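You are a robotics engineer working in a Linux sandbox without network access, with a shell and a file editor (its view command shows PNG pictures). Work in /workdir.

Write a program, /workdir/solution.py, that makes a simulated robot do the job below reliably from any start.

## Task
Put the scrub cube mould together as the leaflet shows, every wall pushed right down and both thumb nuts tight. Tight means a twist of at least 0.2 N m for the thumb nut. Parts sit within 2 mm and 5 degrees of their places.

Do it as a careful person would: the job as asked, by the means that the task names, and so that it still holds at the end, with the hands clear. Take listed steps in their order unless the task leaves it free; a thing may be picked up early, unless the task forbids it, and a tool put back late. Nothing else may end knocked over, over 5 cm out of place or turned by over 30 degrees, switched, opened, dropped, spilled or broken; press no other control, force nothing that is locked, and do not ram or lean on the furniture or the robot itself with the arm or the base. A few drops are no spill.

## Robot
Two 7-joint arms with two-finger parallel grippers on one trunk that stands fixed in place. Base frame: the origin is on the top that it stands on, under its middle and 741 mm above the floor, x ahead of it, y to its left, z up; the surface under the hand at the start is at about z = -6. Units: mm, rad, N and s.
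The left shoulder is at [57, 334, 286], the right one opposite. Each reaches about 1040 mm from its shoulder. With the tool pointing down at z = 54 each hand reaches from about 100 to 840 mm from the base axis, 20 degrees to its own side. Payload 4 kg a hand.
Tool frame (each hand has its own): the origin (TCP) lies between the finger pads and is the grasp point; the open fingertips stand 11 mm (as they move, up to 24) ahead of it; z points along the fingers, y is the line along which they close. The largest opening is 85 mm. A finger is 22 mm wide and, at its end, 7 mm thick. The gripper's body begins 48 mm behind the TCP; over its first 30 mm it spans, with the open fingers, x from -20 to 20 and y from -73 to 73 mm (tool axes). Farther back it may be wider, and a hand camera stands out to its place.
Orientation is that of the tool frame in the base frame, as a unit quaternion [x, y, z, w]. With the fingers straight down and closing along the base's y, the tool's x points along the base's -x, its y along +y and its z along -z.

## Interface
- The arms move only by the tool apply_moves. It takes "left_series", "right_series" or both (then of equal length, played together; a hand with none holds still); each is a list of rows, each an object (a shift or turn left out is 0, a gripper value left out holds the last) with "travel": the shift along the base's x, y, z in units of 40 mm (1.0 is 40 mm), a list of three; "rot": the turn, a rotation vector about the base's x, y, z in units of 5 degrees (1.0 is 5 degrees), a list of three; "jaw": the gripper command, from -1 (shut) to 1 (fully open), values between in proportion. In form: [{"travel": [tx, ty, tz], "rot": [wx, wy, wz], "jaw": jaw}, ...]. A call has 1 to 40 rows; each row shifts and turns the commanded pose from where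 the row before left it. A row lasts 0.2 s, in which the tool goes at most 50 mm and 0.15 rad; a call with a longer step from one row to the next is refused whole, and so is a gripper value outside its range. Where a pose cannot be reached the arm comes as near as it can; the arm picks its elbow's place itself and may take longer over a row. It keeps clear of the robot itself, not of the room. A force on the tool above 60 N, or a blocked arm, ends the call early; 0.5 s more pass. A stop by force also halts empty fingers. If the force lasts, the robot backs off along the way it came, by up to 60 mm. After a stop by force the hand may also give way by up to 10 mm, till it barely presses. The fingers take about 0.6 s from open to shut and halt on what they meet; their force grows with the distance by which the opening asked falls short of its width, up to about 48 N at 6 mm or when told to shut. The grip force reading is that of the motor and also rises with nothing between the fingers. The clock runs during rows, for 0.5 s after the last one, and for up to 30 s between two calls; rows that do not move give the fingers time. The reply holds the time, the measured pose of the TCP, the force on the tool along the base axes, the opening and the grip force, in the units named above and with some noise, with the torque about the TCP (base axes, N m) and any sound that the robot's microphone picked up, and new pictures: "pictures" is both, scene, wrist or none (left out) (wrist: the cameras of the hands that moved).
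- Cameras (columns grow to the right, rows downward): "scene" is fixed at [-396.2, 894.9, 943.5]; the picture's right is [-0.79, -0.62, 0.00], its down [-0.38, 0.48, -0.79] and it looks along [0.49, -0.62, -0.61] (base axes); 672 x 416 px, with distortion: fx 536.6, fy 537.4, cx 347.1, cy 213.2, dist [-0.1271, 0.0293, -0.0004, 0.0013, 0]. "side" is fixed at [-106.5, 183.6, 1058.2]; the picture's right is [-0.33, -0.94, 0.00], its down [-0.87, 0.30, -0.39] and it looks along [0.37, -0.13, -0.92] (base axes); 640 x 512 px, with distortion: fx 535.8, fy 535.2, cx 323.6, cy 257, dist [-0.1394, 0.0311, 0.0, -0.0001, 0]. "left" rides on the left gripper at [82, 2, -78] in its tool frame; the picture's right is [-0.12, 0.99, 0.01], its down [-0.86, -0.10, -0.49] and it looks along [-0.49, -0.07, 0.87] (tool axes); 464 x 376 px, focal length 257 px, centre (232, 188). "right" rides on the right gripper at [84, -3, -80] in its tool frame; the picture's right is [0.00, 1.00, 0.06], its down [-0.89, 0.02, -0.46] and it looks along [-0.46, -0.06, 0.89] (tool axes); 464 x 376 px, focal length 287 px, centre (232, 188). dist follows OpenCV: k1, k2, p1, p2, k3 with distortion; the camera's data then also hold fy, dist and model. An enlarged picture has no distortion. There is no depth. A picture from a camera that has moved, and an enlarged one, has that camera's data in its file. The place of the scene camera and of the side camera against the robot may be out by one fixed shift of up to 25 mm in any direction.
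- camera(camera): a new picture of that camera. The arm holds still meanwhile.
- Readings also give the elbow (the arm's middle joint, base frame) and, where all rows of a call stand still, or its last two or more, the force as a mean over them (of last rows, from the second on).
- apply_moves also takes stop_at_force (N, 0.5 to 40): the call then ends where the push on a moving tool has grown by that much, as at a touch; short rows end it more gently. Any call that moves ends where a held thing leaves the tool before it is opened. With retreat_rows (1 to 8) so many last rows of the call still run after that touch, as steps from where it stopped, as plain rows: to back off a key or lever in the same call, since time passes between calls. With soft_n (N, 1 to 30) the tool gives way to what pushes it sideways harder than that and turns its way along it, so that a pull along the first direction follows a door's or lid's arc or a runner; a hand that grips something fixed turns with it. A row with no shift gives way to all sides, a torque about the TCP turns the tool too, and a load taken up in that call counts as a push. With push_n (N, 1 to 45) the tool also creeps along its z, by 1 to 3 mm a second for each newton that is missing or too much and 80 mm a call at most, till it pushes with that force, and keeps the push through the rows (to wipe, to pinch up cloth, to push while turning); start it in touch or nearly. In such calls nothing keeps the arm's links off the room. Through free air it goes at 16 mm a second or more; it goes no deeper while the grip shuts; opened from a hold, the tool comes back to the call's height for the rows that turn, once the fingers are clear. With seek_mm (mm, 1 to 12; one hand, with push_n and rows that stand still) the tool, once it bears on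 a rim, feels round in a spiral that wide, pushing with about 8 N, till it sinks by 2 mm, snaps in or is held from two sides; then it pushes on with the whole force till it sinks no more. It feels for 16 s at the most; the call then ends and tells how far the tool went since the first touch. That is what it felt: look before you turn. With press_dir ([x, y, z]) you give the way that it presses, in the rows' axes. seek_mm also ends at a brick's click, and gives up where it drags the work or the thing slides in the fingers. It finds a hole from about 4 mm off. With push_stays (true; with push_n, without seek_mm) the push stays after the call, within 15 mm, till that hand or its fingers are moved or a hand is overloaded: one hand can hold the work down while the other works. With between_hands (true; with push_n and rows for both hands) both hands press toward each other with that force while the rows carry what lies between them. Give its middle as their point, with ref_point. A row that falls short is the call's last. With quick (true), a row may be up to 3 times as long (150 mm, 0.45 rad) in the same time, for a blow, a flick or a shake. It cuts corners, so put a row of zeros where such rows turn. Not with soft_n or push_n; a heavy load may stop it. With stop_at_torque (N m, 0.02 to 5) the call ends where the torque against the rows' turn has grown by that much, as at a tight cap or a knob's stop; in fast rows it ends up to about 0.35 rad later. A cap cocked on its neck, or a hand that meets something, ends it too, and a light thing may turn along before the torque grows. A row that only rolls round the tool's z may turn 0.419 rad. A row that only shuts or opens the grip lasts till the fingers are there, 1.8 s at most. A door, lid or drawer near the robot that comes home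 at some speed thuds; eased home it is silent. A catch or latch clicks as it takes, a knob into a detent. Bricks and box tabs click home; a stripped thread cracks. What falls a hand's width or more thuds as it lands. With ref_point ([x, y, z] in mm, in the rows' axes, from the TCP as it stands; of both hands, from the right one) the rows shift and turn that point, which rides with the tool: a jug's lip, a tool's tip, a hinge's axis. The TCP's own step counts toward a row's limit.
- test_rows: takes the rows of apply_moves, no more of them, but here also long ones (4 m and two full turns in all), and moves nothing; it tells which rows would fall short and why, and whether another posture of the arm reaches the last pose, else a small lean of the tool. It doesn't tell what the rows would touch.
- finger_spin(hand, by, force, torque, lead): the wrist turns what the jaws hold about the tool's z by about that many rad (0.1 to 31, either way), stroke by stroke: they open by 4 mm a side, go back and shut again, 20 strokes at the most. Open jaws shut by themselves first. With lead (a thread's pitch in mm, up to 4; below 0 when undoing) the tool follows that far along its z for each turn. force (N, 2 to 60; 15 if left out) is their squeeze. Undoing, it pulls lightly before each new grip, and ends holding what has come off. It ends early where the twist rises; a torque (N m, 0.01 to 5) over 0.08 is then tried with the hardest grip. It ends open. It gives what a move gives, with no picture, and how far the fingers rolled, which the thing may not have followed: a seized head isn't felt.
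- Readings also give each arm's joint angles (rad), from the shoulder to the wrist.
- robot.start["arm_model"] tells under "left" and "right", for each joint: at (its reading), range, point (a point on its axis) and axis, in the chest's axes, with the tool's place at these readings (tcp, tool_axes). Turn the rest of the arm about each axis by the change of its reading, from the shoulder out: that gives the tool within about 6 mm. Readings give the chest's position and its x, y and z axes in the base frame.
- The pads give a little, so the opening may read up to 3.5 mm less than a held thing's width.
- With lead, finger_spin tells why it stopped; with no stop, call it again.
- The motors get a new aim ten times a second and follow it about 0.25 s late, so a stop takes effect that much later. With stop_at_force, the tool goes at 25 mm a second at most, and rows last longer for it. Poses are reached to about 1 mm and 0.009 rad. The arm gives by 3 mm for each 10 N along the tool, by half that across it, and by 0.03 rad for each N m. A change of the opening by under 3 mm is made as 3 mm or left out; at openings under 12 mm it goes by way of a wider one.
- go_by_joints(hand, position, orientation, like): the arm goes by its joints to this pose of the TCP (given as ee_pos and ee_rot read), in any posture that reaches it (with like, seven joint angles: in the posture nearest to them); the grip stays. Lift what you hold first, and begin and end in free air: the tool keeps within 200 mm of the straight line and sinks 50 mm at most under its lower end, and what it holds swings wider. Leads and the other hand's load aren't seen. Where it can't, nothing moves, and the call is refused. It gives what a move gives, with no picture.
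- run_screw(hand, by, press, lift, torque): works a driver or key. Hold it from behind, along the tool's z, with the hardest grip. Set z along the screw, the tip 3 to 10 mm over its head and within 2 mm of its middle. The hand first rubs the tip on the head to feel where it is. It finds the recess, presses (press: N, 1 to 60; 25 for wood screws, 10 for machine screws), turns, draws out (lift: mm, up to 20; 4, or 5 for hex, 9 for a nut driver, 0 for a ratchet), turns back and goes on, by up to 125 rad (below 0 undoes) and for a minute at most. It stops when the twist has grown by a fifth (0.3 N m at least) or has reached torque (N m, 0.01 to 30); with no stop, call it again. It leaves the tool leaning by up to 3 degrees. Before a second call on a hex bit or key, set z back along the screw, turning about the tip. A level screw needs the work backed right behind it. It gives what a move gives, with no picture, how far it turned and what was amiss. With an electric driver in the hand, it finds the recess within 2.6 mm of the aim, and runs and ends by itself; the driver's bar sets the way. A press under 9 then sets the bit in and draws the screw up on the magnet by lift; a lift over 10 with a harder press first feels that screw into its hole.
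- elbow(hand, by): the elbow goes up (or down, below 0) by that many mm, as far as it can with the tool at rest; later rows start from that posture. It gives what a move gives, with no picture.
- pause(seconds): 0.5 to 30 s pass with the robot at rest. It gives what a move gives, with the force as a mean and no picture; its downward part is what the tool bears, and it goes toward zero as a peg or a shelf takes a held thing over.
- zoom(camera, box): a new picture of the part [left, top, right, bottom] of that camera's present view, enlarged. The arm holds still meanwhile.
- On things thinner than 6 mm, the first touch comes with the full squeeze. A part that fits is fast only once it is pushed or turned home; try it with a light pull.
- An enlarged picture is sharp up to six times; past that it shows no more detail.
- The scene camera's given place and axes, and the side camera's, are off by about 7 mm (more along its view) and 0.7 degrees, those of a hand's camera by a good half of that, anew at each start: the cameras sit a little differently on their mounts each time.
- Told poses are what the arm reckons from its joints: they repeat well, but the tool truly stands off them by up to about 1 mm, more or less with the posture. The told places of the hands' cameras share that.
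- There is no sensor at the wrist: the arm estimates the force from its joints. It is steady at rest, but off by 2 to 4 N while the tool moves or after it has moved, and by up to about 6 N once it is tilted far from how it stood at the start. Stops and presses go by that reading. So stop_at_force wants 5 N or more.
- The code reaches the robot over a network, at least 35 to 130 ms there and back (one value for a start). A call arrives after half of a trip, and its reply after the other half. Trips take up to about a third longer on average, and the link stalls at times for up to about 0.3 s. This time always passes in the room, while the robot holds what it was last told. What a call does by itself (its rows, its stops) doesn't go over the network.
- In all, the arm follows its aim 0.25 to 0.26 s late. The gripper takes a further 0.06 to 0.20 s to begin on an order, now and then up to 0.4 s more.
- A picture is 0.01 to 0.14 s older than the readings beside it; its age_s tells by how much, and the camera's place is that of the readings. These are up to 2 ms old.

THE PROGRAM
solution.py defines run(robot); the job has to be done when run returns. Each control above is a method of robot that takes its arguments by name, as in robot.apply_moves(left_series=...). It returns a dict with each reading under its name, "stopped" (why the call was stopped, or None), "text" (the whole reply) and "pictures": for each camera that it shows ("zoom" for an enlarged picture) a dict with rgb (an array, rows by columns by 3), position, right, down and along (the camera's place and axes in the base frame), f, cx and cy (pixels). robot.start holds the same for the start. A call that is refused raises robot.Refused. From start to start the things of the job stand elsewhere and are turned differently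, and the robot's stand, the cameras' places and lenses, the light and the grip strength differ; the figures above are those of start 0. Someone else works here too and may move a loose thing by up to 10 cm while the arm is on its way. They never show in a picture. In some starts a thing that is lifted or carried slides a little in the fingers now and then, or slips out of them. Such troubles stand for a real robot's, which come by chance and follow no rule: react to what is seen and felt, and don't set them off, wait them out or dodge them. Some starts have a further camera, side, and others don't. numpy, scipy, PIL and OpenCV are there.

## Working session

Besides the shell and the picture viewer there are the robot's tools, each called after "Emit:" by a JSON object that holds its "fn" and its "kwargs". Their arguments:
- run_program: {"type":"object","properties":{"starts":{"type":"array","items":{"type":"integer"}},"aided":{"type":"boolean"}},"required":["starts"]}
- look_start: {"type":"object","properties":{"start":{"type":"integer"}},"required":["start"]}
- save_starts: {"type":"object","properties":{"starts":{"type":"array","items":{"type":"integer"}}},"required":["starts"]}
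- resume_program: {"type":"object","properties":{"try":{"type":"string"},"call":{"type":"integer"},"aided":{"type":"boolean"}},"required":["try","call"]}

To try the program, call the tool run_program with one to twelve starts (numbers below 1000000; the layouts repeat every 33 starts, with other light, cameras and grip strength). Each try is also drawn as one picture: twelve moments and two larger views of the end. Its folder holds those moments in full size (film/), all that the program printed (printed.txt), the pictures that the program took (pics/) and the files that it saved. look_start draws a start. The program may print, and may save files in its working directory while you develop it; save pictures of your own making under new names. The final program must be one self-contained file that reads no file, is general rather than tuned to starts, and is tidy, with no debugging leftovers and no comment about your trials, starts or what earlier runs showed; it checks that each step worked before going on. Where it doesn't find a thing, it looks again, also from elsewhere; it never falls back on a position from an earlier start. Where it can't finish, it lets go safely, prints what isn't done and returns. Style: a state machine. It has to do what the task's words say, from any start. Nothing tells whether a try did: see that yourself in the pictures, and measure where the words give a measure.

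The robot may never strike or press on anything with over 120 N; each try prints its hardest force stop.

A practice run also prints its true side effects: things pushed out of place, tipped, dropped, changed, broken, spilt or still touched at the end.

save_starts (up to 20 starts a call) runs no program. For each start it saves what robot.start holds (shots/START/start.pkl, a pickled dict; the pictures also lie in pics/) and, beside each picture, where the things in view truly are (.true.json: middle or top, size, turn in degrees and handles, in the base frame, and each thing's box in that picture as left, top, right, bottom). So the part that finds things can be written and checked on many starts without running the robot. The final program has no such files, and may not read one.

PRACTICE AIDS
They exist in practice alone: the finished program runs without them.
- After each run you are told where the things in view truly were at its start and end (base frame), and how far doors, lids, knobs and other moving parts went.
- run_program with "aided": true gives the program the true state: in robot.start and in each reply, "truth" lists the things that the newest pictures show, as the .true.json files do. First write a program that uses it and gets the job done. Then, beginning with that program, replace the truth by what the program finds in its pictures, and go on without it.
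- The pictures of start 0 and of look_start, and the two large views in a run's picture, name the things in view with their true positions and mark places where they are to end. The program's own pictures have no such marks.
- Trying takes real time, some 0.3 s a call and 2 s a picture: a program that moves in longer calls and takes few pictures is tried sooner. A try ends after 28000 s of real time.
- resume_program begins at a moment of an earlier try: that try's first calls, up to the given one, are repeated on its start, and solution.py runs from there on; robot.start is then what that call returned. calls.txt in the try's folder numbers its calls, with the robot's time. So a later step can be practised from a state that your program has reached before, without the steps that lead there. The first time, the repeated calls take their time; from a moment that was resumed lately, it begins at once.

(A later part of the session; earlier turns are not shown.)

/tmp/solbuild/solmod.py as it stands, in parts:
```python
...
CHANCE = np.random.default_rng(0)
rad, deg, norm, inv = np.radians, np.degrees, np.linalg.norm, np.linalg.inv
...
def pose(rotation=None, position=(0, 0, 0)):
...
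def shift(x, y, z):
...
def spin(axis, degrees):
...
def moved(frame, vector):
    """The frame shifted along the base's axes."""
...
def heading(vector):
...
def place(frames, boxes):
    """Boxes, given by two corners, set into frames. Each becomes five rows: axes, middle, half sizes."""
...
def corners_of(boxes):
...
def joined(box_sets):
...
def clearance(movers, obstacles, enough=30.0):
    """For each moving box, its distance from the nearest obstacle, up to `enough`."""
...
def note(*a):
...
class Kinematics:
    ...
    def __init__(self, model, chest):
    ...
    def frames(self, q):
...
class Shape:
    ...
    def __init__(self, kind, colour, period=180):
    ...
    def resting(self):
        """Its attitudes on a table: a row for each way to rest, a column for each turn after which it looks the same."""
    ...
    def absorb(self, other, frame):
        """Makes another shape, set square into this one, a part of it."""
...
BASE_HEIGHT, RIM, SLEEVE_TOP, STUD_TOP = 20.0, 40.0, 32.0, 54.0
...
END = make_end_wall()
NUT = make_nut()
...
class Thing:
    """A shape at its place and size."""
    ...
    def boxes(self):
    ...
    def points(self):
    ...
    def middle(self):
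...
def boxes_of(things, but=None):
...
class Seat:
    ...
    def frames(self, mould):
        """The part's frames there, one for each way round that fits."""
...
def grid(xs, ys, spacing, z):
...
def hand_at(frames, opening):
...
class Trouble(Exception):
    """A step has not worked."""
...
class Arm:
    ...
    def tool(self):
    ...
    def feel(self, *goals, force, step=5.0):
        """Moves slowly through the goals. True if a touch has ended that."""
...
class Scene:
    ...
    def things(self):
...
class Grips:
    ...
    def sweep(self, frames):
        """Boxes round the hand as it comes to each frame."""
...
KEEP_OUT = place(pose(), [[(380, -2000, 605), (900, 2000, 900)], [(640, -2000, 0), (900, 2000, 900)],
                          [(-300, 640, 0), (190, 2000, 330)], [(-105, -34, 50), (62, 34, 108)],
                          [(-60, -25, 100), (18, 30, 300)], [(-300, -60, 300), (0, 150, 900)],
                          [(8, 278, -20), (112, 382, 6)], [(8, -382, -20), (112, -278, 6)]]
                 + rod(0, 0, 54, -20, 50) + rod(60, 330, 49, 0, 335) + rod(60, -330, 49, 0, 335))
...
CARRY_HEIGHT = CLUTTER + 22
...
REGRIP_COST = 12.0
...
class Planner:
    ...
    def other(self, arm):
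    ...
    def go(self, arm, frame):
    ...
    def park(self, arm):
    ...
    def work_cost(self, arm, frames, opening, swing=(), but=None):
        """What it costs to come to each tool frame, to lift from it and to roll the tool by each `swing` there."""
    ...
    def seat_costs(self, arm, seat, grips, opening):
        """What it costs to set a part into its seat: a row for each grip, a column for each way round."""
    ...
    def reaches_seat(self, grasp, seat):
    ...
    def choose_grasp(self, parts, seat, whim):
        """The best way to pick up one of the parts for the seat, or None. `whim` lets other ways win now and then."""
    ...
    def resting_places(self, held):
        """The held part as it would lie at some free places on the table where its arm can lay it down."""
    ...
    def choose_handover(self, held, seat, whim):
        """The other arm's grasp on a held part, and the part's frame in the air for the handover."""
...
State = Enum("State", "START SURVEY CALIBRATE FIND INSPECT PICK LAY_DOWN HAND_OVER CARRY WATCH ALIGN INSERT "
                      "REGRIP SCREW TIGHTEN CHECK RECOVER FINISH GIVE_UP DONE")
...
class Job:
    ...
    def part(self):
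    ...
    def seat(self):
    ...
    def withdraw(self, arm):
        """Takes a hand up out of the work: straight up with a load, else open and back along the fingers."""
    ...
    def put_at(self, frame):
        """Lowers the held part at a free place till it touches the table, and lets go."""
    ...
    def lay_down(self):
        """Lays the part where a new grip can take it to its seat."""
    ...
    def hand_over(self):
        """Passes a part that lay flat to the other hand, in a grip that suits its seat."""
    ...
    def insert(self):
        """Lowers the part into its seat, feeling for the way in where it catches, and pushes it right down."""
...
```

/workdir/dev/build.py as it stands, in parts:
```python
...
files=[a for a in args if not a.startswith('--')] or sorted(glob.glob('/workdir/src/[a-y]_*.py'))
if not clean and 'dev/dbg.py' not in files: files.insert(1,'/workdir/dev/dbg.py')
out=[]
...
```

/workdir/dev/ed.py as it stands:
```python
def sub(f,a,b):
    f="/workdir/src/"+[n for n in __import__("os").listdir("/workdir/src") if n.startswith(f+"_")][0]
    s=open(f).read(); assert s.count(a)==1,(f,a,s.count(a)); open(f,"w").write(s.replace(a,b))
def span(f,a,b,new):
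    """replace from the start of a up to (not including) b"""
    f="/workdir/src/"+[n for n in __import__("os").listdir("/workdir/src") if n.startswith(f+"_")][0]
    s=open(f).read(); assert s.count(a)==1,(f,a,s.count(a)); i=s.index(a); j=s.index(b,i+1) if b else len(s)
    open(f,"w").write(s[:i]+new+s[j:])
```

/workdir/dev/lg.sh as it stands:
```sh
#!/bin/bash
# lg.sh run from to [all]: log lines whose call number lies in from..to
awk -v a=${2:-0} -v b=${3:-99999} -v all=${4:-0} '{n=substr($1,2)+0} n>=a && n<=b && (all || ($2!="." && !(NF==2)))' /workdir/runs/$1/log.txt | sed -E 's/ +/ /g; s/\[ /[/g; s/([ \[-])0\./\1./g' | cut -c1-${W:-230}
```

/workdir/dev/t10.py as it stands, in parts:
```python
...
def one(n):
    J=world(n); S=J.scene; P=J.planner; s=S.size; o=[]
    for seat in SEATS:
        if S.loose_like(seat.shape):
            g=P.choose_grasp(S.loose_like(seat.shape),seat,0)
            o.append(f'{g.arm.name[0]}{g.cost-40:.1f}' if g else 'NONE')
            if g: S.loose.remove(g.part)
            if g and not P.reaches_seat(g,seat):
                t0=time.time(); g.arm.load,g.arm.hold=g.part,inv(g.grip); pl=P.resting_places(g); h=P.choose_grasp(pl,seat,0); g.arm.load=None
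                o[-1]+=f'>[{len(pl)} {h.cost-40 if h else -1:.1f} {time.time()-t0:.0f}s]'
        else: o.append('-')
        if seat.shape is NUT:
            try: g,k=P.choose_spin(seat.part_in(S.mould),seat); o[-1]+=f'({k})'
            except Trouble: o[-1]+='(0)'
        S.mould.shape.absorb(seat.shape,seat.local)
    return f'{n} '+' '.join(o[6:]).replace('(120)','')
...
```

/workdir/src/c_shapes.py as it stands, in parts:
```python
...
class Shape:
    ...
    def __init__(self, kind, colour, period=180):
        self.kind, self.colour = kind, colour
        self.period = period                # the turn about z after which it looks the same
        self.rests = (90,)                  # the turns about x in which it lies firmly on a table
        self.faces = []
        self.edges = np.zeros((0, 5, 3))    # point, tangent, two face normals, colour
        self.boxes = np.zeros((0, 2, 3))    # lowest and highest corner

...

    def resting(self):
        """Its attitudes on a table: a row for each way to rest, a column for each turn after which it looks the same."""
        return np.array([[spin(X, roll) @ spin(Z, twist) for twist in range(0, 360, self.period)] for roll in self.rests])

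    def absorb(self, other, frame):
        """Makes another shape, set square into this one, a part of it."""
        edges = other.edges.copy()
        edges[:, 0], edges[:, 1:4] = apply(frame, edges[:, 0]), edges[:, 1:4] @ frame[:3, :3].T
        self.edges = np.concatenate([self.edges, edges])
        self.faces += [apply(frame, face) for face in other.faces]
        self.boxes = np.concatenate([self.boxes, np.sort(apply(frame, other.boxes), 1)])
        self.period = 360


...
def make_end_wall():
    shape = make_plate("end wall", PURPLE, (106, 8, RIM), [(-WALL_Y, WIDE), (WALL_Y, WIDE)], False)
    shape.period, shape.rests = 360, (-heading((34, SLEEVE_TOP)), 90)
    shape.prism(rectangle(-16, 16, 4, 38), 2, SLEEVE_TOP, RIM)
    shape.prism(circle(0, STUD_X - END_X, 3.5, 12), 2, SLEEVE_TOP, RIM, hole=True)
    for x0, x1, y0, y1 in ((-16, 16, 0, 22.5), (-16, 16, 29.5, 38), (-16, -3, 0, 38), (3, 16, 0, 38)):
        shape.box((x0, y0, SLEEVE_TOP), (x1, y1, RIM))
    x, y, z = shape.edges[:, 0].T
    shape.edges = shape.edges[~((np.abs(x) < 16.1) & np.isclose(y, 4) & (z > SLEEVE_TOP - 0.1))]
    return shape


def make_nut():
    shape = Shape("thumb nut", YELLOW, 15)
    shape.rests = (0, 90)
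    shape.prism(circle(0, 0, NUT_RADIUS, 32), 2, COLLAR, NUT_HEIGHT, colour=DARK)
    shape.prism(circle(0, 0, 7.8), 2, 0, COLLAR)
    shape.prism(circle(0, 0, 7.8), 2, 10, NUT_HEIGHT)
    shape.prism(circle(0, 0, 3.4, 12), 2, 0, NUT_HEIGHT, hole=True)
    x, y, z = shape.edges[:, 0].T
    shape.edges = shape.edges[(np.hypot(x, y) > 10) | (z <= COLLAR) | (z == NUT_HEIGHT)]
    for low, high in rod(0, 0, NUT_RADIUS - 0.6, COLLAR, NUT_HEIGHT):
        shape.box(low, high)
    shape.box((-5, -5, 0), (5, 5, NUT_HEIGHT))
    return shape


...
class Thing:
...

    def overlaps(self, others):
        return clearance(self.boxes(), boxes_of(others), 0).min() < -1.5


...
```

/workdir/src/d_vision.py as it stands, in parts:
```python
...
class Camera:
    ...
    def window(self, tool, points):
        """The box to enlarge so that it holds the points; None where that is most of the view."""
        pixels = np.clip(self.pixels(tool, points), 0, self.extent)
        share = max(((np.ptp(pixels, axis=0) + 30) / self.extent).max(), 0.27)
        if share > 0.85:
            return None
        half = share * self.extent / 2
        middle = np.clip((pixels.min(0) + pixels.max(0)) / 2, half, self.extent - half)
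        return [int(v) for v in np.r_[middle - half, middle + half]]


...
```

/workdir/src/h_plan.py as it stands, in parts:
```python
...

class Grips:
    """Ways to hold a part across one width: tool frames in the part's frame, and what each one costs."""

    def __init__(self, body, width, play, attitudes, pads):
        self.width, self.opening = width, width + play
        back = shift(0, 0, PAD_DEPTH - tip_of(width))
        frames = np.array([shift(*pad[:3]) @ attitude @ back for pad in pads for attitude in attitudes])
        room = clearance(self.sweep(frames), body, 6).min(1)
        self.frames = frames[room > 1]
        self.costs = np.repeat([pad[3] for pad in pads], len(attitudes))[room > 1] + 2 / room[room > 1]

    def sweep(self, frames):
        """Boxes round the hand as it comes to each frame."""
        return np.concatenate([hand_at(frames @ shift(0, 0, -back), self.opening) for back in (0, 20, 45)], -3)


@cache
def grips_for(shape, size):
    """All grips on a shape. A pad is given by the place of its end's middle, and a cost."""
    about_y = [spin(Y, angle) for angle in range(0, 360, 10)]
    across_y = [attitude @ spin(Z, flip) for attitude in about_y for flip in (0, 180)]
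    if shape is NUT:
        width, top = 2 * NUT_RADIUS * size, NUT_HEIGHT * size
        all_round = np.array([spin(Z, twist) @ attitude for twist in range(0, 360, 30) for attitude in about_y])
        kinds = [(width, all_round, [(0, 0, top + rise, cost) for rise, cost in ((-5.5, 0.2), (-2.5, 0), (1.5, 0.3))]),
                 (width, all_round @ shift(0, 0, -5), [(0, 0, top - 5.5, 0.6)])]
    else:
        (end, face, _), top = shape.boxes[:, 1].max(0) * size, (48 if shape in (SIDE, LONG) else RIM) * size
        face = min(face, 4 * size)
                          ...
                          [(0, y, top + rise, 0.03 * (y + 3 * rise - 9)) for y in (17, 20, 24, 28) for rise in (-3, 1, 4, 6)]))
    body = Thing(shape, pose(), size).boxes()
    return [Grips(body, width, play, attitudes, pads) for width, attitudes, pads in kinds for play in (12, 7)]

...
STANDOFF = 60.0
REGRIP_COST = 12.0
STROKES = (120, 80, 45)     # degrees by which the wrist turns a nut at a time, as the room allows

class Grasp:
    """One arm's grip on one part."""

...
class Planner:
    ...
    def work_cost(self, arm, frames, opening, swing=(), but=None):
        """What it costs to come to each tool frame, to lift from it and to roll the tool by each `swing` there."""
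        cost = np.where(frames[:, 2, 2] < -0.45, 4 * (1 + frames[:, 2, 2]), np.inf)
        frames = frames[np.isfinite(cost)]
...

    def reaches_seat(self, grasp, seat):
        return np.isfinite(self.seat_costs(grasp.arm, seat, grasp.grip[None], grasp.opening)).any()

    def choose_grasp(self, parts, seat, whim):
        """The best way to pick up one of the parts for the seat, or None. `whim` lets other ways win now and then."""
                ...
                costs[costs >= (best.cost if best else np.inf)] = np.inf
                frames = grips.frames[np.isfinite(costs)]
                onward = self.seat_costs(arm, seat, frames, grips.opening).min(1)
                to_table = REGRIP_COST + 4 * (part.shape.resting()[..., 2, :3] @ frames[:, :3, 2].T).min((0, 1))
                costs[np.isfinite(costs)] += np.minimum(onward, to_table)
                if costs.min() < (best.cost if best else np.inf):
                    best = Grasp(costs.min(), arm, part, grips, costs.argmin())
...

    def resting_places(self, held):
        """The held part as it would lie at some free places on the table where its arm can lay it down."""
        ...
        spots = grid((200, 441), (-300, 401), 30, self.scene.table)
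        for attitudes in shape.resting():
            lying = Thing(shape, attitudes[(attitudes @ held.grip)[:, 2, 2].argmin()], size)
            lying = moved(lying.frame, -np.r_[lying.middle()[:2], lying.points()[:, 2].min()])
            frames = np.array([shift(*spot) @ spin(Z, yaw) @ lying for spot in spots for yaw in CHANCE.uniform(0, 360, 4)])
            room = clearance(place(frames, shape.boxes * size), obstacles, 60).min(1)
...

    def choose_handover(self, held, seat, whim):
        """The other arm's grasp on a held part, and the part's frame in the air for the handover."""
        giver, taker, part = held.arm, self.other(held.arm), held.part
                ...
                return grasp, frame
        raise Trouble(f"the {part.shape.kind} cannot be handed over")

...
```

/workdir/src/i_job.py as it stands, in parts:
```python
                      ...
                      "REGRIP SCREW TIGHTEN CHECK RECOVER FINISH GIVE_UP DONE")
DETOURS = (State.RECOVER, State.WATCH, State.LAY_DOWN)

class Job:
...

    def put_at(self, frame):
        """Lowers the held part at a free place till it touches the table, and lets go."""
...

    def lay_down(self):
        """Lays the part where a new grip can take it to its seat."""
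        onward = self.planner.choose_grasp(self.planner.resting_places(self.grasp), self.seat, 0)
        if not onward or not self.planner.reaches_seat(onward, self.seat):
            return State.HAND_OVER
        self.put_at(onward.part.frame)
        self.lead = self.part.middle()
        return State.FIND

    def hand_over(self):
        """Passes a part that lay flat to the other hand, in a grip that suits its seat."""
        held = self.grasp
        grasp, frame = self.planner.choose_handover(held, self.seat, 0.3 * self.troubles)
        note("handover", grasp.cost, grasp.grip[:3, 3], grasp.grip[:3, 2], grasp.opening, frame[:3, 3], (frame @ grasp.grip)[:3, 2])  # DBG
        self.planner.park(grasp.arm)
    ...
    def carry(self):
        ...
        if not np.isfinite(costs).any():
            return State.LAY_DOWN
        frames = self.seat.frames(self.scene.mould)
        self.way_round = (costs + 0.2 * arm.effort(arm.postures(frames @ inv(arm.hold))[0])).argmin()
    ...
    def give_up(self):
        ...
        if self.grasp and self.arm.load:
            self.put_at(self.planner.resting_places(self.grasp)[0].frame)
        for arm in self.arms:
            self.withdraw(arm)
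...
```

```bash
cd /workdir/dev && cat > /tmp/e.py <<'E'
import sys; sys.path.insert(0,'/workdir/dev')
from ed import *
sub('c','(-heading((34, SLEEVE_TOP)), 90)','(-15, -heading((34, SLEEVE_TOP)), 90)')
sub('c','in which it lies firmly on a table','in which it can be left on a table')
sub('h','''                to_table = REGRIP_COST + 4 * (part.shape.resting()[..., 2, :3] @ frames[:, :3, 2].T).min((0, 1))
                costs[np.isfinite(costs)] += np.minimum(onward, to_table)
''','''                ups = part.shape.resting()[..., 2, :3]
                to_table = (tilt_cost(ups @ frames[:, :3, 2].T) + 4 * (1 - ups[..., 2:])).min((0, 1), initial=10)
                costs[np.isfinite(costs)] += np.minimum(onward, REGRIP_COST + to_table)
''')
sub('h','REGRIP_COST = 12.0','REGRIP_COST = 8.0')
sub('h','''class Grasp:
''','''def tilt_cost(rise):
    """What it costs to work with a tool whose z has this upward part."""
    return np.where(rise < -0.45, 4 * (1 + rise), np.inf)


class Grasp:
''')
sub('h','np.where(frames[:, 2, 2] < -0.45, 4 * (1 + frames[:, 2, 2]), np.inf)','tilt_cost(frames[:, 2, 2])')
sub('h','CHANCE.uniform(0, 360, 4)','CHANCE.uniform(0, 360, 12)')
span('h','    def reaches_seat(','    def choose_grasp(','')
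sub('h','''and the part's frame in the air for the handover."""''','''and the part's frame in the air for the handover; else None."""''')
sub('h','''        raise Trouble(f"the {part.shape.kind} cannot be handed over")''','''        return None''')
sub('i','''        if not onward or not self.planner.reaches_seat(onward, self.seat):
            return State.HAND_OVER
''','''        if not onward:
            raise Trouble(f"there is no place for the {self.part.shape.kind}")
''')
sub('i','''        grasp, frame = self.planner.choose_handover(held, self.seat, 0.3 * self.troubles)
''','''        handover = self.planner.choose_handover(held, self.seat, 0.3 * self.troubles)
        if not handover:
            return State.LAY_DOWN
        grasp, frame = handover
''')
sub('i','''            return State.LAY_DOWN
        frames''','''            return State.LAY_DOWN if self.part.shape in (END, NUT) else State.HAND_OVER
        frames''')
sub('i','State.WATCH, State.LAY_DOWN)','State.WATCH, State.LAY_DOWN, State.HAND_OVER)')
sub('i','"""Passes a part that lay flat to','"""Passes a plate to')
sub('i','''            self.put_at(self.planner.resting_places(self.grasp)[0].frame)
''','''            for place_ in self.planner.resting_places(self.grasp)[-1:]:
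                self.put_at(place_.frame)
''')
E
python /tmp/e.py; sed -i 's/not P.reaches_seat(g,seat)/g.cost>48/' t10.py; time python t10.py 0 1 2 3 5 6 9 13 14 25 26
```

```text
0 l1.7 r11.2>[16 1.8 14s] l1.2 r1.3 | 1 l1.7 r12.1>[8 12.1 8s] r1.4 l1.8 | 2 l10.3>[16 1.8 15s] l11.1>[16 1.8 14s] r1.4 l1.9 | 3 r1.8 r10.0>[16 1.8 15s] l1.2 l1.3 | 5 r1.7 r2.8 l1.1 r13.0>[8 4.4 3s] | 6 r1.6 r11.2>[16 1.8 12s] r1.1 r1.4 | 9 r1.7 r2.9 r1.1 r11.8>[8 4.3 3s] | 13 r2.6 l11.1>[16 1.8 13s] r1.4 l1.8(45) | 14 l1.7 r12.1>[3 12.1 4s] r1.1 l1.8 | 25 r1.7 r9.9>[16 1.9 15s] r1.1(45) r1.4 | 26 l3.3 r11.8>[16 1.8 13s] r1.2 r1.3 | 
real	2m20.827s
user	4m19.947s
sys	0m16.535s
```

```bash
cd /workdir/dev && python - <<'E'
s=open('t10.py').read()
s=s.replace("            if g and g.cost>48:\n","            for _ in range(3):\n              if g and g.cost>48:\n").replace("{time.time()-t0:.0f}s]'","{g.grip[:3,2]} up{h.part.frame[2,2] if h else 9:.1f}]'; g=h")
open('t10.py','w').write(s)
E
time python t10.py 1 14
```

```text
1 l1.7 r12.1>[8 12.1 [-0.   -0.64 -0.77] up0.0]>[8 12.1 [-0.   -0.64 -0.77] up0.0]>[8 12.1 [-0.   -0.64 -0.77] up0.0] r1.4 l1.8 | 14 l1.7 r12.1>[1 12.1 [-0.   -0.64 -0.77] up0.0]>[1 12.1 [-0.   -0.64 -0.77] up0.0]>[8 12.1 [-0.   -0.64 -0.77] up0.0] r1.1 l1.8 | 
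real	0m41.041s
user	1m2.961s
sys	0m4.725s
```

```bash
cd /workdir/dev && cat > /tmp/e.py <<'E'
import sys; sys.path.insert(0,'/workdir/dev')
from ed import *
sub('c','(-15, -heading','(-8, -heading')
span('c','    def resting(self):','    def absorb(self','')
sub('c','''    def overlaps(self''','''    def resting_frames(self):
        """How it can be left on a table at the origin: a row for each rest, a column for each way round."""
        frames = np.array([[spin(X, roll) @ spin(Z, twist) for twist in range(0, 360, self.shape.period)]
                           for roll in self.shape.rests])
        for row in frames:
            lying = Thing(self.shape, row[0], self.size)
            row[:, :3, 3] = -np.r_[lying.middle()[:2], lying.points()[:, 2].min()]
        return frames

    def overlaps(self''')
span('h','def tilt_cost(rise):','class Grasp:','')
sub('h','''class Grips:
''','''def tilt_cost(rise):
    """What it costs to work with a tool whose z has this upward part."""
    return np.where(rise < -0.45, 4 * (1 + rise), np.inf)


class Grips:
''')
sub('h','def __init__(self, body, width','def __init__(self, part, width')
sub('h','clearance(self.sweep(frames), body, 6)','clearance(self.sweep(frames), part.boxes(), 6)')
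sub('h','''2 / room[room > 1]

''','''2 / room[room > 1]
        ups, heights = np.split(part.resting_frames()[:, :, 2].reshape(-1, 4).T, [3])
        lowest = (corners_of(hand_at(self.frames, self.opening)) @ ups).min((1, 2)) + heights
        to_table = tilt_cost(self.frames[:, :3, 2] @ ups) + 4 * (1 - ups[2])
        self.regrip_costs = 8 + to_table.min(1, initial=10, where=lowest > 0)

''')
sub('h','''    body = Thing(shape, pose(), size).boxes()
    return [Grips(body, width''','''    part = Thing(shape, pose(), size)
    return [Grips(part, width''')
span('h','                frames = grips.frames[np.isfinite(costs)]\n','                if costs.min() <','''                open_ = np.isfinite(costs)
                onward = self.seat_costs(arm, seat, grips.frames[open_], grips.opening).min(1)
                costs[open_] += np.minimum(onward, grips.regrip_costs[open_])
''')
sub('h','REGRIP_COST = 8.0\n','')
span('h','        for attitudes in shape.resting():','            frames = np.array([shift(*spot)','''        for ways in held.part.resting_frames():
            lying = ways[(ways @ held.grip)[:, 2, 2].argmin()]
''')
E
python /tmp/e.py; time python t10.py 1 14 5 9
```

```text
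1 l1.7 r11.6>[16 1.8 [-0.   -0.64 -0.77] up1.0] r1.4 l1.8 | 14 l1.7 r11.6>[10 1.7 [-0.   -0.64 -0.77] up1.0] r1.1 l1.8 | 5 r1.7 r2.8 l1.1 r13.0>[8 4.4 [-0. -1. -0.] up0.0] | 9 r1.7 r2.9 r1.1 r14.4>[8 4.3 [-0.   -0.87 -0.5 ] up0.0] | 
real	0m48.270s
user	1m24.578s
sys	0m5.241s
```

```bash
cd /workdir/dev && cat > /tmp/e.py <<'E'
import sys; sys.path.insert(0,'/workdir/dev')
from ed import *
sub('c','(-8, -heading((34, SLEEVE_TOP)), 90)','{-43: 0, -8: -35, 90: 0}')
sub('c','shape.rests = (0, 90)','shape.rests = {0: 0, 90: 0}')
sub('c','self.rests = (90,)                  # the turns about x in which it can be left on a table','self.rests = {90: 0}                # turns about x in which it can be left on a table, and how far it then tips')
span('h','    def resting_places(','    def choose_handover(','''    def choose_rest(self, held, seat):
        """The frame in which to leave a held part on free table, so that a new grip gets it nearer to its seat."""
        arm, shape, size, options = held.arm, held.part.shape, held.part.size, []
        obstacles = joined([KEEP_OUT, boxes_of(self.scene.things())])
        spots = grid((200, 441), (-300, 401), 30, self.scene.table)
        for ways, tipping in zip(held.part.resting_frames(), shape.rests.values()):
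            lying = ways[(ways @ held.grip)[:, 2, 2].argmin()]
            frames = np.array([shift(*spot) @ spin(Z, yaw) @ lying for spot in spots for yaw in CHANCE.uniform(0, 360, 12)])
            room = clearance(place(frames @ spin(X, tipping / 2), shape.boxes * size), obstacles, 60).min(1)
            frames, room = frames[room > 25], room[room > 25]
            costs = self.work_cost(arm, shift(0, 0, 3) @ frames @ inv(arm.hold), held.opening)
            costs += 60 / room + CHANCE.random(len(room))
            for i in np.argsort(costs)[:min(6, np.isfinite(costs).sum())]:
                onward = self.choose_grasp([Thing(shape, frames[i] @ spin(X, tipping), size)], seat, 0)
                options.append((costs[i] + abs(tipping) / 20 + (onward.cost if onward else 99), frames[i]))
        if not options:
            raise Trouble(f"there is no place to lay the {shape.kind} down")
        return min(options, key=lambda option: option[0])[1]

''')
span('i','    def put_at(','    def hand_over(','''    def lay_down(self):
        """Leaves the part on the table, for a new grip."""
        arm = self.arm
        down = self.planner.choose_rest(self.grasp, self.seat) @ inv(arm.hold)
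        self.planner.park(self.planner.other(arm))
        self.planner.go(arm, moved(down, CARRY_HEIGHT * Z))
        arm.feel(moved(down, -10 * Z), force=8)
        self.part.frame, arm.load = arm.tool @ arm.hold, None
        note("laid", arm.tool[:3, 3] - down[:3, 3], self.part.middle(), "up", self.part.frame[2, 2])  # DBG
        self.lead = self.part.middle()
        self.withdraw(arm)
        return State.FIND

''')
sub('i','''            for place_ in self.planner.resting_places(self.grasp)[-1:]:
                self.put_at(place_.frame)
''','''            self.lay_down()
''')
E
python /tmp/e.py; cd ..; python dev/build.py; python -c "import solution"
```

```text
(no output)
```

Emit:
{"fn": "run_program", "kwargs": {"starts": [1,2,5,3]}}

```text
start 1: the program ran to its end; ended at 743 s after 383 calls; force stops 0; side effects: none; picture: runs/018_start1/film.png
truly, at the start (base frame, mm): mould base middle [229.0, 63.0, 29.0], turned 132.0 degrees; side wall middle [317.0, 402.0, 24.0], turned 85.0 degrees; long divider middle [289.0, 407.0, 24.0], turned 90.0 degrees; side wall middle [362.0, 398.0, 24.0], turned 85.0 degrees; cross divider middle [250.0, -147.0, 28.0], turned -168.0 degrees; cross divider middle [250.0, -192.0, 28.0], turned -168.0 degrees; cross divider middle [261.0, -222.0, 28.0], turned -167.0 degrees; end wall middle [275.0, -283.0, 20.0], turned -167.0 degrees; end wall middle [297.0, -396.0, 13.0], turned 12.0 degrees; thumb nut middle [198.0, 440.0, 8.0], turned -154.0 degrees; thumb nut middle [193.0, 359.0, 8.0], turned -160.0 degrees; mould leaflet middle [549.0, -27.0, 124.0], turned -104.0 degrees; divider board middle [266.0, -242.0, 12.0], turned -77.0 degrees; wall board middle [286.0, 405.0, 1.0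], turned -95.0 degrees; lilac sampler box left lid wing middle [501.0, 316.0, 658.0], turned to 0.0 degrees (shut 90.0, open 0.0); lilac sampler box left back ear middle [493.0, 235.0, 658.0], turned to 0.0 degrees (shut 90.0, open 0.0)
truly, at the end (base frame, mm): mould base middle [229.0, 63.0, 29.0], turned 132.0 degrees; side wall middle [202.0, 38.0, 28.0], turned -48.0 degrees; long divider middle [229.0, 63.0, 28.0], turned -48.0 degrees; side wall middle [257.0, 89.0, 28.0], turned -48.0 degrees; cross divider middle [230.0, 63.0, 40.0], turned -138.0 degrees; cross divider middle [252.0, 39.0, 40.0], turned -138.0 degrees; cross divider middle [279.0, -245.0, 23.0], turned -167.0 degrees; end wall middle [275.0, -283.0, 20.0], turned -167.0 degrees; end wall middle [297.0, -396.0, 13.0], turned 12.0 degrees; thumb nut middle [198.0, 440.0, 8.0], turned -154.0 degrees; thumb nut middle [193.0, 359.0, 8.0], turned -160.0 degrees; divider board middle [265.0, -241.0, 12.0], turned -77.0 degrees; washcloth middle [308.0, 634.0, 10.0], its own corners [[205.0, 637.0, -5.0], [299.0, 578.0, -5.0], [471.0, 676.0, -5.0], [257.0, 732.0, -3.0]], 38% lying open; wall board middle [286.0, 405.0, 1.0], turned -95.0 degrees; mould leaflet middle [549.0, -27.0, 124.0], turned -104.0 degrees
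truly, parts that move: lilac sampler box left lid wing turns from 90 (shut) to 0 (open) degrees: 0 at the start, 0 to 0 on the way, 0 at the end; lilac sampler box left back ear turns from 90 (shut) to 0 (open) degrees: 0 at the start, 0 to 0 on the way, 0 at the end; lilac sampler box left side turns from 90 (shut) to 0 (open) degrees: 0 at the start, 0 to 0 on the way, 0 at the end
pick: the left arm was stopped: stopped in row 4 (left hand): the held thing left the tool; the commanded pose is now the measured one
pick: the right arm was stopped: stopped in row 4 (right hand): the held thing left the tool; the commanded pose is now the measured one
pick: the left arm was stopped: stopped in row 3 (left hand): the held thing left the tool; the commanded pose is now the measured one
pick: no grip reaches the cross divider
pick: no grip reaches the cross divider
pick: no grip reaches the cross divider
pick: no grip reaches the cross divider
pick: no grip reaches the cross divider
pick: no grip reaches the cross divider
pick: no grip reaches the cross divider
pick: no grip reaches the cross divider
Not done: cross divider, end wall, end wall, thumb nut, thumb nut

start 2: the program ran to its end; ended at 1588 s after 797 calls; force stops 0; side effects: none; picture: runs/018_start2/film.png
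truly, at the start (base frame, mm): mould base middle [225.0, 126.0, 30.0], turned 24.0 degrees; side wall middle [289.0, 495.0, 25.0], turned 104.0 degrees; long divider middle [248.0, 485.0, 25.0], turned 104.0 degrees; side wall middle [329.0, 505.0, 25.0], turned 104.0 degrees; cross divider middle [214.0, -94.0, 29.0], turned -174.0 degrees; cross divider middle [220.0, -116.0, 29.0], turned -173.0 degrees; cross divider middle [222.0, -177.0, 29.0], turned -174.0 degrees; end wall middle [165.0, -258.0, 8.0], turned 168.0 degrees; end wall middle [259.0, -322.0, 4.0], turned -6.0 degrees; thumb nut middle [132.0, 450.0, 3.0], turned -8.0 degrees; thumb nut middle [167.0, 344.0, 3.0], turned 43.0 degrees; mould leaflet middle [542.0, 26.0, 128.0], turned -92.0 degrees; washcloth middle [262.0, 678.0, 14.0], its own corners [[160.0, 683.0, -2.0], [252.0, 621.0, -2.0], [426.0, 716.0, -2.0], [214.0, 777.0, 1.0]], 38% lying open; wall board middle [262.0, 488.0, 4.0], turned -76.0 degrees; divider board middle [224.0, -196.0, 14.0], turned -84.0 degrees
truly, at the end (base frame, mm): mould base middle [223.0, 129.0, 30.0], turned 24.0 degrees; side wall middle [208.0, 161.0, 29.0], turned 24.0 degrees; long divider middle [223.0, 129.0, 29.0], turned 24.0 degrees; side wall middle [236.0, 98.0, 29.0], turned 24.0 degrees; cross divider middle [195.0, 117.0, 40.0], turned 114.0 degrees; cross divider middle [250.0, 142.0, 40.0], turned -66.0 degrees; cross divider middle [223.0, 130.0, 40.0], turned -66.0 degrees; end wall middle [294.0, 162.0, 32.0], turned -66.0 degrees; end wall middle [150.0, 97.0, 32.0], turned 114.0 degrees; thumb nut middle [302.0, 165.0, 58.0], turned 86.0 degrees; thumb nut middle [143.0, 94.0, 58.0], turned 177.0 degrees; washcloth middle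 [262.0, 678.0, 14.0], its own corners [[160.0, 683.0, -2.0], [252.0, 621.0, -2.0], [426.0, 716.0, -2.0], [214.0, 777.0, 1.0]], 38% lying open; wall board middle [261.0, 490.0, 4.0], turned -75.0 degrees
check: the long divider does not sit in its place
insert: the cross divider has not gone right down
lay_down: the left arm was stopped: stopped (left hand): the held thing left the tool; the commanded pose is now the measured one
The mould is put together and both nuts are tight.

start 5: the program ran to its end; ended at 1724 s after 889 calls; force stops 0; side effects: none; picture: runs/018_start5/film.png
truly, at the start (base frame, mm): mould base middle [221.0, -121.0, 33.0], turned -74.0 degrees; side wall middle [276.0, 244.0, 29.0], turned 102.0 degrees; long divider middle [207.0, 231.0, 29.0], turned 100.0 degrees; side wall middle [318.0, 253.0, 29.0], turned 102.0 degrees; cross divider middle [211.0, -297.0, 33.0], turned -168.0 degrees; cross divider middle [220.0, -340.0, 33.0], turned -168.0 degrees; cross divider middle [229.0, -383.0, 33.0], turned -168.0 degrees; end wall middle [242.0, -441.0, 25.0], turned -168.0 degrees; end wall middle [308.0, -545.0, 6.0], turned 131.0 degrees; thumb nut middle [136.0, 214.0, 10.0], turned -80.0 degrees; thumb nut middle [240.0, 149.0, 13.0], turned -41.0 degrees; mould leaflet middle [508.0, -230.0, 130.0], turned -74.0 degrees; divider board middle [233.0, -402.0, 17.0], turned -78.0 degrees; wall board middle [247.0, 238.0, 6.0], turned -78.0 degrees; lilac sampler box left side middle [462.0, -12.0, 664.0], turned to 0.0 degrees (shut 90.0, open 0.0)
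truly, at the end (base frame, mm): mould base middle [219.0, -122.0, 33.0], turned -73.0 degrees; side wall middle [185.0, -132.0, 33.0], turned -74.0 degrees; long divider middle [220.0, -122.0, 33.0], turned 107.0 degrees; side wall middle [254.0, -112.0, 33.0], turned 107.0 degrees; cross divider middle [219.0, -122.0, 44.0], turned -163.0 degrees; cross divider middle [228.0, -152.0, 44.0], turned -163.0 degrees; cross divider middle [210.0, -91.0, 44.0], turned -163.0 degrees; end wall middle [243.0, -201.0, 36.0], turned -163.0 degrees; end wall middle [196.0, -42.0, 36.0], turned 17.0 degrees; thumb nut middle [193.0, -34.0, 64.0], turned 11.0 degrees; thumb nut middle [245.0, -209.0, 64.0], turned -166.0 degrees; washcloth middle [278.0, 471.0, 16.0], its own corners [[176.0, 475.0, 1.0], [268.0, 415.0, 1.0], [441.0, 512.0, 1.0], [228.0, 570.0, 3.0]], 38% lying open; divider board middle [233.0, -401.0, 17.0], turned -78.0 degrees; wall board middle [247.0, 238.0, 6.0], turned -78.0 degrees
truly, parts that move: lilac sampler box left side turns from 90 (shut) to 0 (open) degrees: 0 at the start, 0 to 0 on the way, 0 at the end; lilac sampler box left front ear turns from 90 (shut) to 0 (open) degrees: -0 at the start, -0 to -0 on the way, -0 at the end; lilac sampler box inner wall turns from 90 (shut) to 0 (open) degrees: 0 at the start, 0 to 0 on the way, 0 at the end
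check: the long divider does not sit in its place
carry: the right arm finds no free way
tighten: the nut is not tight yet
tighten: the nut is not tight yet
The mould is put together and both nuts are tight.

start 3: the program ran to its end; ended at 432 s after 211 calls; force stops 0; side effects: mould cross2 is still touched; picture: runs/018_start3/film.png
truly, at the start (base frame, mm): mould base middle [236.0, -222.0, 33.0], turned -167.0 degrees; side wall middle [347.0, 176.0, 28.0], turned 98.0 degrees; long divider middle [305.0, 171.0, 28.0], turned 98.0 degrees; side wall middle [388.0, 182.0, 28.0], turned 98.0 degrees; cross divider middle [199.0, -342.0, 32.0], turned 177.0 degrees; cross divider middle [197.0, -383.0, 32.0], turned 177.0 degrees; cross divider middle [195.0, -425.0, 32.0], turned 177.0 degrees; end wall middle [193.0, -483.0, 25.0], turned 177.0 degrees; end wall middle [127.0, -567.0, 7.0], turned -11.0 degrees; thumb nut middle [272.0, 181.0, 14.0], turned -24.0 degrees; thumb nut middle [187.0, 120.0, 6.0], turned 143.0 degrees; wall board middle [319.0, 172.0, 7.0], turned -82.0 degrees; mould leaflet middle [542.0, -308.0, 131.0], turned -101.0 degrees; lilac sampler box left side middle [455.0, -89.0, 665.0], turned to 0.0 degrees (shut 90.0, open 0.0); lilac sampler box left back ear middle [464.0, -7.0, 665.0], turned to 0.0 degrees (shut 90.0, open 0.0); divider board middle [194.0, -444.0, 17.0], turned -93.0 degrees
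truly, at the end (base frame, mm): mould base middle [237.0, -224.0, 33.0], turned -168.0 degrees; side wall middle [245.0, -258.0, 32.0], turned 12.0 degrees; long divider middle [237.0, -225.0, 32.0], turned 12.0 degrees; side wall middle [230.0, -191.0, 32.0], turned 12.0 degrees; cross divider middle [199.0, -342.0, 32.0], turned 177.0 degrees; cross divider middle [237.0, -225.0, 43.0], turned -78.0 degrees; cross divider middle [207.0, -231.0, 124.0], turned -78.0 degrees; end wall middle [193.0, -483.0, 25.0], turned 177.0 degrees; end wall middle [127.0, -567.0, 7.0], turned -11.0 degrees; thumb nut middle [272.0, 181.0, 14.0], turned -24.0 degrees; thumb nut middle [187.0, 120.0, 6.0], turned 143.0 degrees; divider board middle [194.0, -444.0, 17.0], turned -93.0 degrees; washcloth middle [334.0, 413.0, 17.0], its own corners [[233.0, 430.0, 2.0], [317.0, 359.0, 2.0], [501.0, 433.0, 2.0], [297.0, 517.0, 4.0]], 38% lying open; jar lid middle [86.0, 831.0, 218.0], turned -8.0 degrees; scrub jar middle [86.0, 831.0, 193.0], turned -8.0 degrees; mould leaflet middle [542.0, -308.0, 131.0], turned -101.0 degrees
truly, parts that move: lilac sampler box left side turns from 90 (shut) to 0 (open) degrees: 0 at the start, 0 to 0 on the way, 0 at the end; lilac sampler box left back ear turns from 90 (shut) to 0 (open) degrees: 0 at the start, 0 to 0 on the way, 0 at the end
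watch: the left arm cannot get a view
lay_down: there is no place to lay the cross divider down
lay_down: there is no place to lay the cross divider down
lay_down: there is no place to lay the cross divider down
lay_down: there is no place to lay the cross divider down
lay_down: there is no place to lay the cross divider down
lay_down: there is no place to lay the cross divider down
lay_down: there is no place to lay the cross divider down
lay_down: there is no place to lay the cross divider down
Not done: cross divider, cross divider, end wall, end wall, thumb nut, thumb nut
give_up: there is no place to lay the cross divider down
```

```bash
cd /workdir; W=210 dev/lg.sh 018_start3 160 211 | cut -c1-210 | head -24; echo; W=200 dev/lg.sh 018_start1 80 330 | grep -v "last look\|touch\|pushed" | cut -c1-200 | head -50
```

```text
[163|40] last look .91 109 [.63 -1.09 1.18] .31
[172|41] align .77 .73 off [-1.2 .7 87.9] [.3 . -.5] slid [.2 .5 1.2] [.1 -1.1 -.1] mould [237.2 -224.6 18.2]
[175|42] align .8 .6 off [-.1 .3 40.9] [-.1 -.3 .2] slid [-.1 -.1 1.5] [-.2 -.6 -.4] mould [236.7 -224.7 18.3]
[176|42] touch [.19 .26 .61]
[177|42] pushed [.59 .26 .11] {}
[186|44] check cross divider .89 [-.6 -.1 -1.3] .4 mould [237. -225.2 18.1] 12.85
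[186|44] grasp cross divider right 41.57 [194.21 -424.92 32.84] grip [-4.85 . 65.33] [.34 . -.94] 15.72
[189|45] last look .92 111 [.22 -.75 1.14] .59
[198|46] align .67 .99 off [.9 -.7 87.4] [. .2 .1] slid [.4 .7 .3] [.1 -1.4 -.3] mould [237.4 -224.5 18.4]
[201|47] align .74 2.63 off [.1 -.3 41.1] [-.1 -.1 .3] slid [1.2 . -2.3] [. -1.5 -.2] mould [237.2 -224.4 18.7]
[203|47] TROUBLE the left arm cannot get a view
[204|47] TROUBLE there is no place to lay the cross divider down
[205|47] TROUBLE there is no place to lay the cross divider down
[206|47] TROUBLE there is no place to lay the cross divider down
[207|47] TROUBLE there is no place to lay the cross divider down
[208|47] TROUBLE there is no place to lay the cross divider down
[209|47] TROUBLE there is no place to lay the cross divider down
[210|47] TROUBLE there is no place to lay the cross divider down
[211|47] TROUBLE there is no place to lay the cross divider down
[211|47] TROUBLE there is no place to lay the cross divider down

[80|24] take in cross [250. -147. 29.] up 1.00 .92/559; end w [275. -283. 21.] up 1.00 .93/490; cross [250. -192. 29.] up 1.00 .92/494; cross [261. -222. 29.] up 1.00 .90/403; end w [301. -406. 2.] up
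[80|24] take in end w [297. -391. 19.] up .31 .68/84; end w [280. -372. 53.] up -.56 .66/27; thumb [229. -385. 30.] up -.88 .48/17;
[80|24] inspect [297.59 -397.22 13.67]
[89|27] take in end w [298. -397. 13.] up .00 .82/592;
[89|27] take in
[89|27] inspect [198.21 438.84 16.08]
[100|30] take in thumb [198. 440. 7.] up 1.00 .90/228; thumb [15. 462. 60.] up -.81 .40/7;
[100|30] take in thumb [15. 462. 60.] up -.81 .40/7;
[100|30] grasp side wall left 41.0 [361.8 397.41 23.88] grip [-. . 52.8] [. . -1.] 20.09
[113|32] align .89 .17 off [-.9 -.5 95.1] [-.3 . .2] slid [.4 .3 .1] [.3 -.2 -.1] mould [229.6 62.8 12.3]
[116|33] align .85 .19 off [-.4 -.6 12.2] [-.3 -.2 -.3] slid [-.1 -.2 -.1] [.4 -.2 .2] mould [229.5 62.6 12.4]
[128|35] check side wall .88 [-.1 .1 -.7] .2 mould [228.9 63.6 12.8] 132.55
[128|35] grasp side wall left 41.34 [316.42 401.52 23.79] grip [-. . 52.8] [. . -1.] 15.09
[140|37] align .87 .15 off [-.3 .4 94.9] [.4 .1 .1] slid [.1 .3 -.5] [-.1 .2 -.1] mould [228.9 63.5 12.5]
[143|38] align .88 .1 off [. -.1 12.1] [-.3 .2 -. ] slid [-.1 -.4 -.2] [.2 . -. ] mould [229. 63.4 12.6]
[154|40] check side wall .93 [.1 .7 -.2] .55 mould [228.7 63.5 12.4] 132.49
[154|40] grasp long divider left 41.0 [288.86 406.88 23.69] grip [-. . 52.71] [. . -1.] 16.04
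[168|42] align .83 .37 off [.5 .3 94.8] [-.1 .1 .4] slid [-.2 .1 -.5] [. . -.2] mould [228.6 63.5 12.9]
[171|43] align .75 .49 off [-.1 -.7 12. ] [-.2 .1 -.2] slid [-.1 .3 -.6] [-. -. .] mould [228.9 63.5 12.9]
[182|45] check long divider .91 [.5 -.4 -.7] .53 mould [228.3 63.7 13.2] 132.46
[182|45] grasp cross divider left 40.59 [261.26 -221.81 29. ] grip [-. . 67.79] [. . -1.] 16.04
[190|46] TROUBLE the left arm was stopped: stopped in row 4 (left hand): the held thing left the tool; the commanded pose is now the measured one
[193|46] inspect [261.7 -221.5 17.34]
[204|49] take in cross [261. -220. 29.] up 1.00 .90/433;
[204|49] take in
[204|49] grasp cross divider right 40.6 [249.3 -147.23 29.18] grip [-. . 67.79] [. . -1.] 16.04
[212|50] TROUBLE the right arm was stopped: stopped in row 4 (right hand): the held thing left the tool; the commanded pose is now the measured one
[215|50] inspect [250.2 -146.2 17.34]
[225|53] take in cross [249. -147. 29.] up 1.00 .90/570;
[225|53] take in
[225|53] grasp cross divider left 40.61 [249.01 -146.63 29.42] grip [-. . 67.79] [. . -1.] 16.04
[240|55] align .85 .18 off [.7 .5 86.3] [.1 -.1 .3] slid [.6 .1 -.6] [. -.1 -.3] mould [228.6 63.3 12.8]
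[243|56] align .84 .7 off [-. -.3 44.7] [-. -.1 .3] slid [.5 .3 -.9] [-. .3 -. ] mould [228.6 63.4 12.6]
[254|58] check cross divider .86 [-.5 .7 -.8] .39 mould [228.9 63.5 12.5] 132.46
[254|58] grasp cross divider left 40.7 [250.02 -192.28 29.11] grip [-. . 67.79] [. . -1.] 16.04
[266|60] align .8 2.83 off [-1.2 .5 86.6] [. .4 .1] slid [.3 .3 3.2] [-.2 . -.3] mould [228.7 63.5 12.5]
[274|62] watch .85 204 slid [.4 -.3 .5] [-. -.6 . ] [.11 -.87 .05]
[278|63] align .77 1.35 off [-1.1 -1.1 86.3] [-.3 -.3 .1] slid [-.4 -.6 1.8] [-.1 .4 -. ] mould [228.9 63.7 12.9]
[281|64] align .84 1.46 off [-.9 .6 44.3] [.1 .1 .1] slid [-.5 -. 1.2] [.1 .6 . ] mould [229.2 63.8 12.6]
[292|66] check cross divider .84 [-.6 .2 -.6] .43 mould [229.1 63.6 12.5] 132.45
[292|66] grasp cross divider left 40.6 [261.13 -219.83 29.07] grip [-. . 67.79] [. . -1.] 16.04
[301|67] TROUBLE the left arm was stopped: stopped in row 3 (left hand): the held thing left the tool; the commanded pose is now the measured one
[302|67] inspect [260.7 -216.3 17.34]
[313|70] take in end w [275. -283. 21.] up 1.00 .92/429; cross [279. -245. 24.] up .80 .86/394;
[313|70] take in
[313|70] TROUBLE no grip reaches the cross divider
[314|70] inspect [279.23 -244.93 24.32]
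[323|73] take in end w [275. -283. 22.] up 1.00 .93/499; cross [279. -245. 25.] up .81 .90/417;
[323|73] take in
[323|73] TROUBLE no grip reaches the cross divider
```

```bash
cd /workdir && grep -h "check long" runs/01[78]_*/log.txt | sed -E 's/ +/ /g' | cut -c1-150; grep -B9 -A12 "TROUBLE the cross divider has not" runs/018_start2/log.txt | sed -E 's/ +/ /g' | cut -c1-260; grep -h REFUSED runs/018_*/log.txt | cut -c1-300 | head -5
```

```text
[177|45] check long divider 0.95 [-0. -0.4 -0.7] 0.04 mould [208.1 38.7 12.5] 72.28
[159|39] check long divider 0.86 [-0.4 -0. -0.3] 5.53 mould [209.6 -34.9 13.7] 98.31
[207|51] check long divider 0.8 [ 0.4 1.9 -0.6] 2.51 mould [217.2 -13.7 11.9] 99.21
[182|45] check long divider 0.91 [ 0.5 -0.4 -0.7] 0.53 mould [228.3 63.7 13.2] 132.46
[210|52] check long divider 0.37 [-1. 6.2 -4.2] 7.69 mould [224.7 125.5 14.5] 23.59
[249|60] check long divider 0.96 [ 0.5 0.8 -0.9] 0.6 mould [224.1 125.3 14.4] 23.53
[158|39] check long divider 0.89 [ 0.1 0.2 -0.5] 0.21 mould [ 237. -223.9 17.5] 12.44
[162|39] check long divider 0.36 [-0.6 0.4 -0.1] 4.52 mould [ 221.3 -121. 16.5] 106.2
[217|49] check long divider 0.92 [-0.2 0.2 -0.4] 0.06 mould [ 220.3 -120.9 16.6] 106.25
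[265|62] . apply l 511.3 {} [224.4, 125.6, 118.7] F [0.1, 0.5, 2.4] Tz -0.02 w 3.6 
[268|63] align 0.77 2.13 off [-0.5 0.8 41.2] [0.3 0.1 0.5] slid [-0. 0.4 3.6] [ 0. -0.3 -0.4] mould [224.7 125.5 14.5]
[268|63] INSERT
[268|63] . apply l 517.6 {'stop_at_force': 10} [224.7, 126.2, 81.5] F [-0.3, 0.1, 3.0] Tz 0.07 w 3.6 stopped in row 22 (left hand): the force on the tool changed by as much as was asked; the commanded pose now lies on the row's line, as far along as the tool g
[269|63] touch [-0.07 0.12 3.55]
[269|63] . apply l 534.6 {'push_n': 15, 'press_dir': [0, 0, -1], 'seek_mm': 5} [222.6, 126.3, 81.7] F [3.3, -4.5, 9.0] Tz -0.19 w 3.6 the left tool went since the first touch: [-1.8, 0.1, 0.4]
[270|63] pushed [-2.17 0.22 3.75] {'seek_mm': 5}
[270|63] . apply l 536.7 {'push_n': 28, 'press_dir': [0, 0, -1]} [222.6, 125.7, 81.2] F [2.4, -2.1, 28.2] Tz -0.04 w 3.6 
[271|63] pushed [-2.17 -0.38 3.25] {}
[271|63] TROUBLE the cross divider has not gone right down
[271|63] RECOVER
[272|63] . apply l 539.6 {} [220.2, 128.6, 91.1] F [2.1, -1.7, -2.3] Tz -0.11 w 3.6 
[273|63] . apply l 540.9 {} [221.0, 127.8, 160.6] F [0.5, -0.4, -0.6] Tz -0.05 w 3.6 
[274|63] CARRY
[274|63] . go_by l 541.9 {} [224.5, 126.2, 165.2] F [-0.3, 0.2, 0.9] Tz -0.12 w 3.6 0.01
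[275|63] WATCH
[275|63] . go_by r 546.5 {} [219.6, -159.6, 230.4] F [0.3, 0.1, -0.8] Tz 0.11 w 85.3 0.03
[276|63] . go_by r 548.3 {} [149.0, -13.7, 310.9] F [-0.2, 0.2, -0.6] Tz -0.04 w 85.3 0.01
[279|64] . go_by r 552.9 {} [255.3, -31.3, 310.1] F [-1.7, -0.7, -0.3] Tz -0.11 w 85.3 0.05
[282|65] watch 0.83 75 slid [ 0.2 -0. 4.9] [ 0.2 -1.3 0.1] [-3.49 2.51 -0.47]
[282|65] CARRY
[282|65] . go_by r 558.6 {} [273.5, -457.6, 229.5] F [0.9, -0.5, 0.0] Tz 0.16 w 85.3 0.16
```

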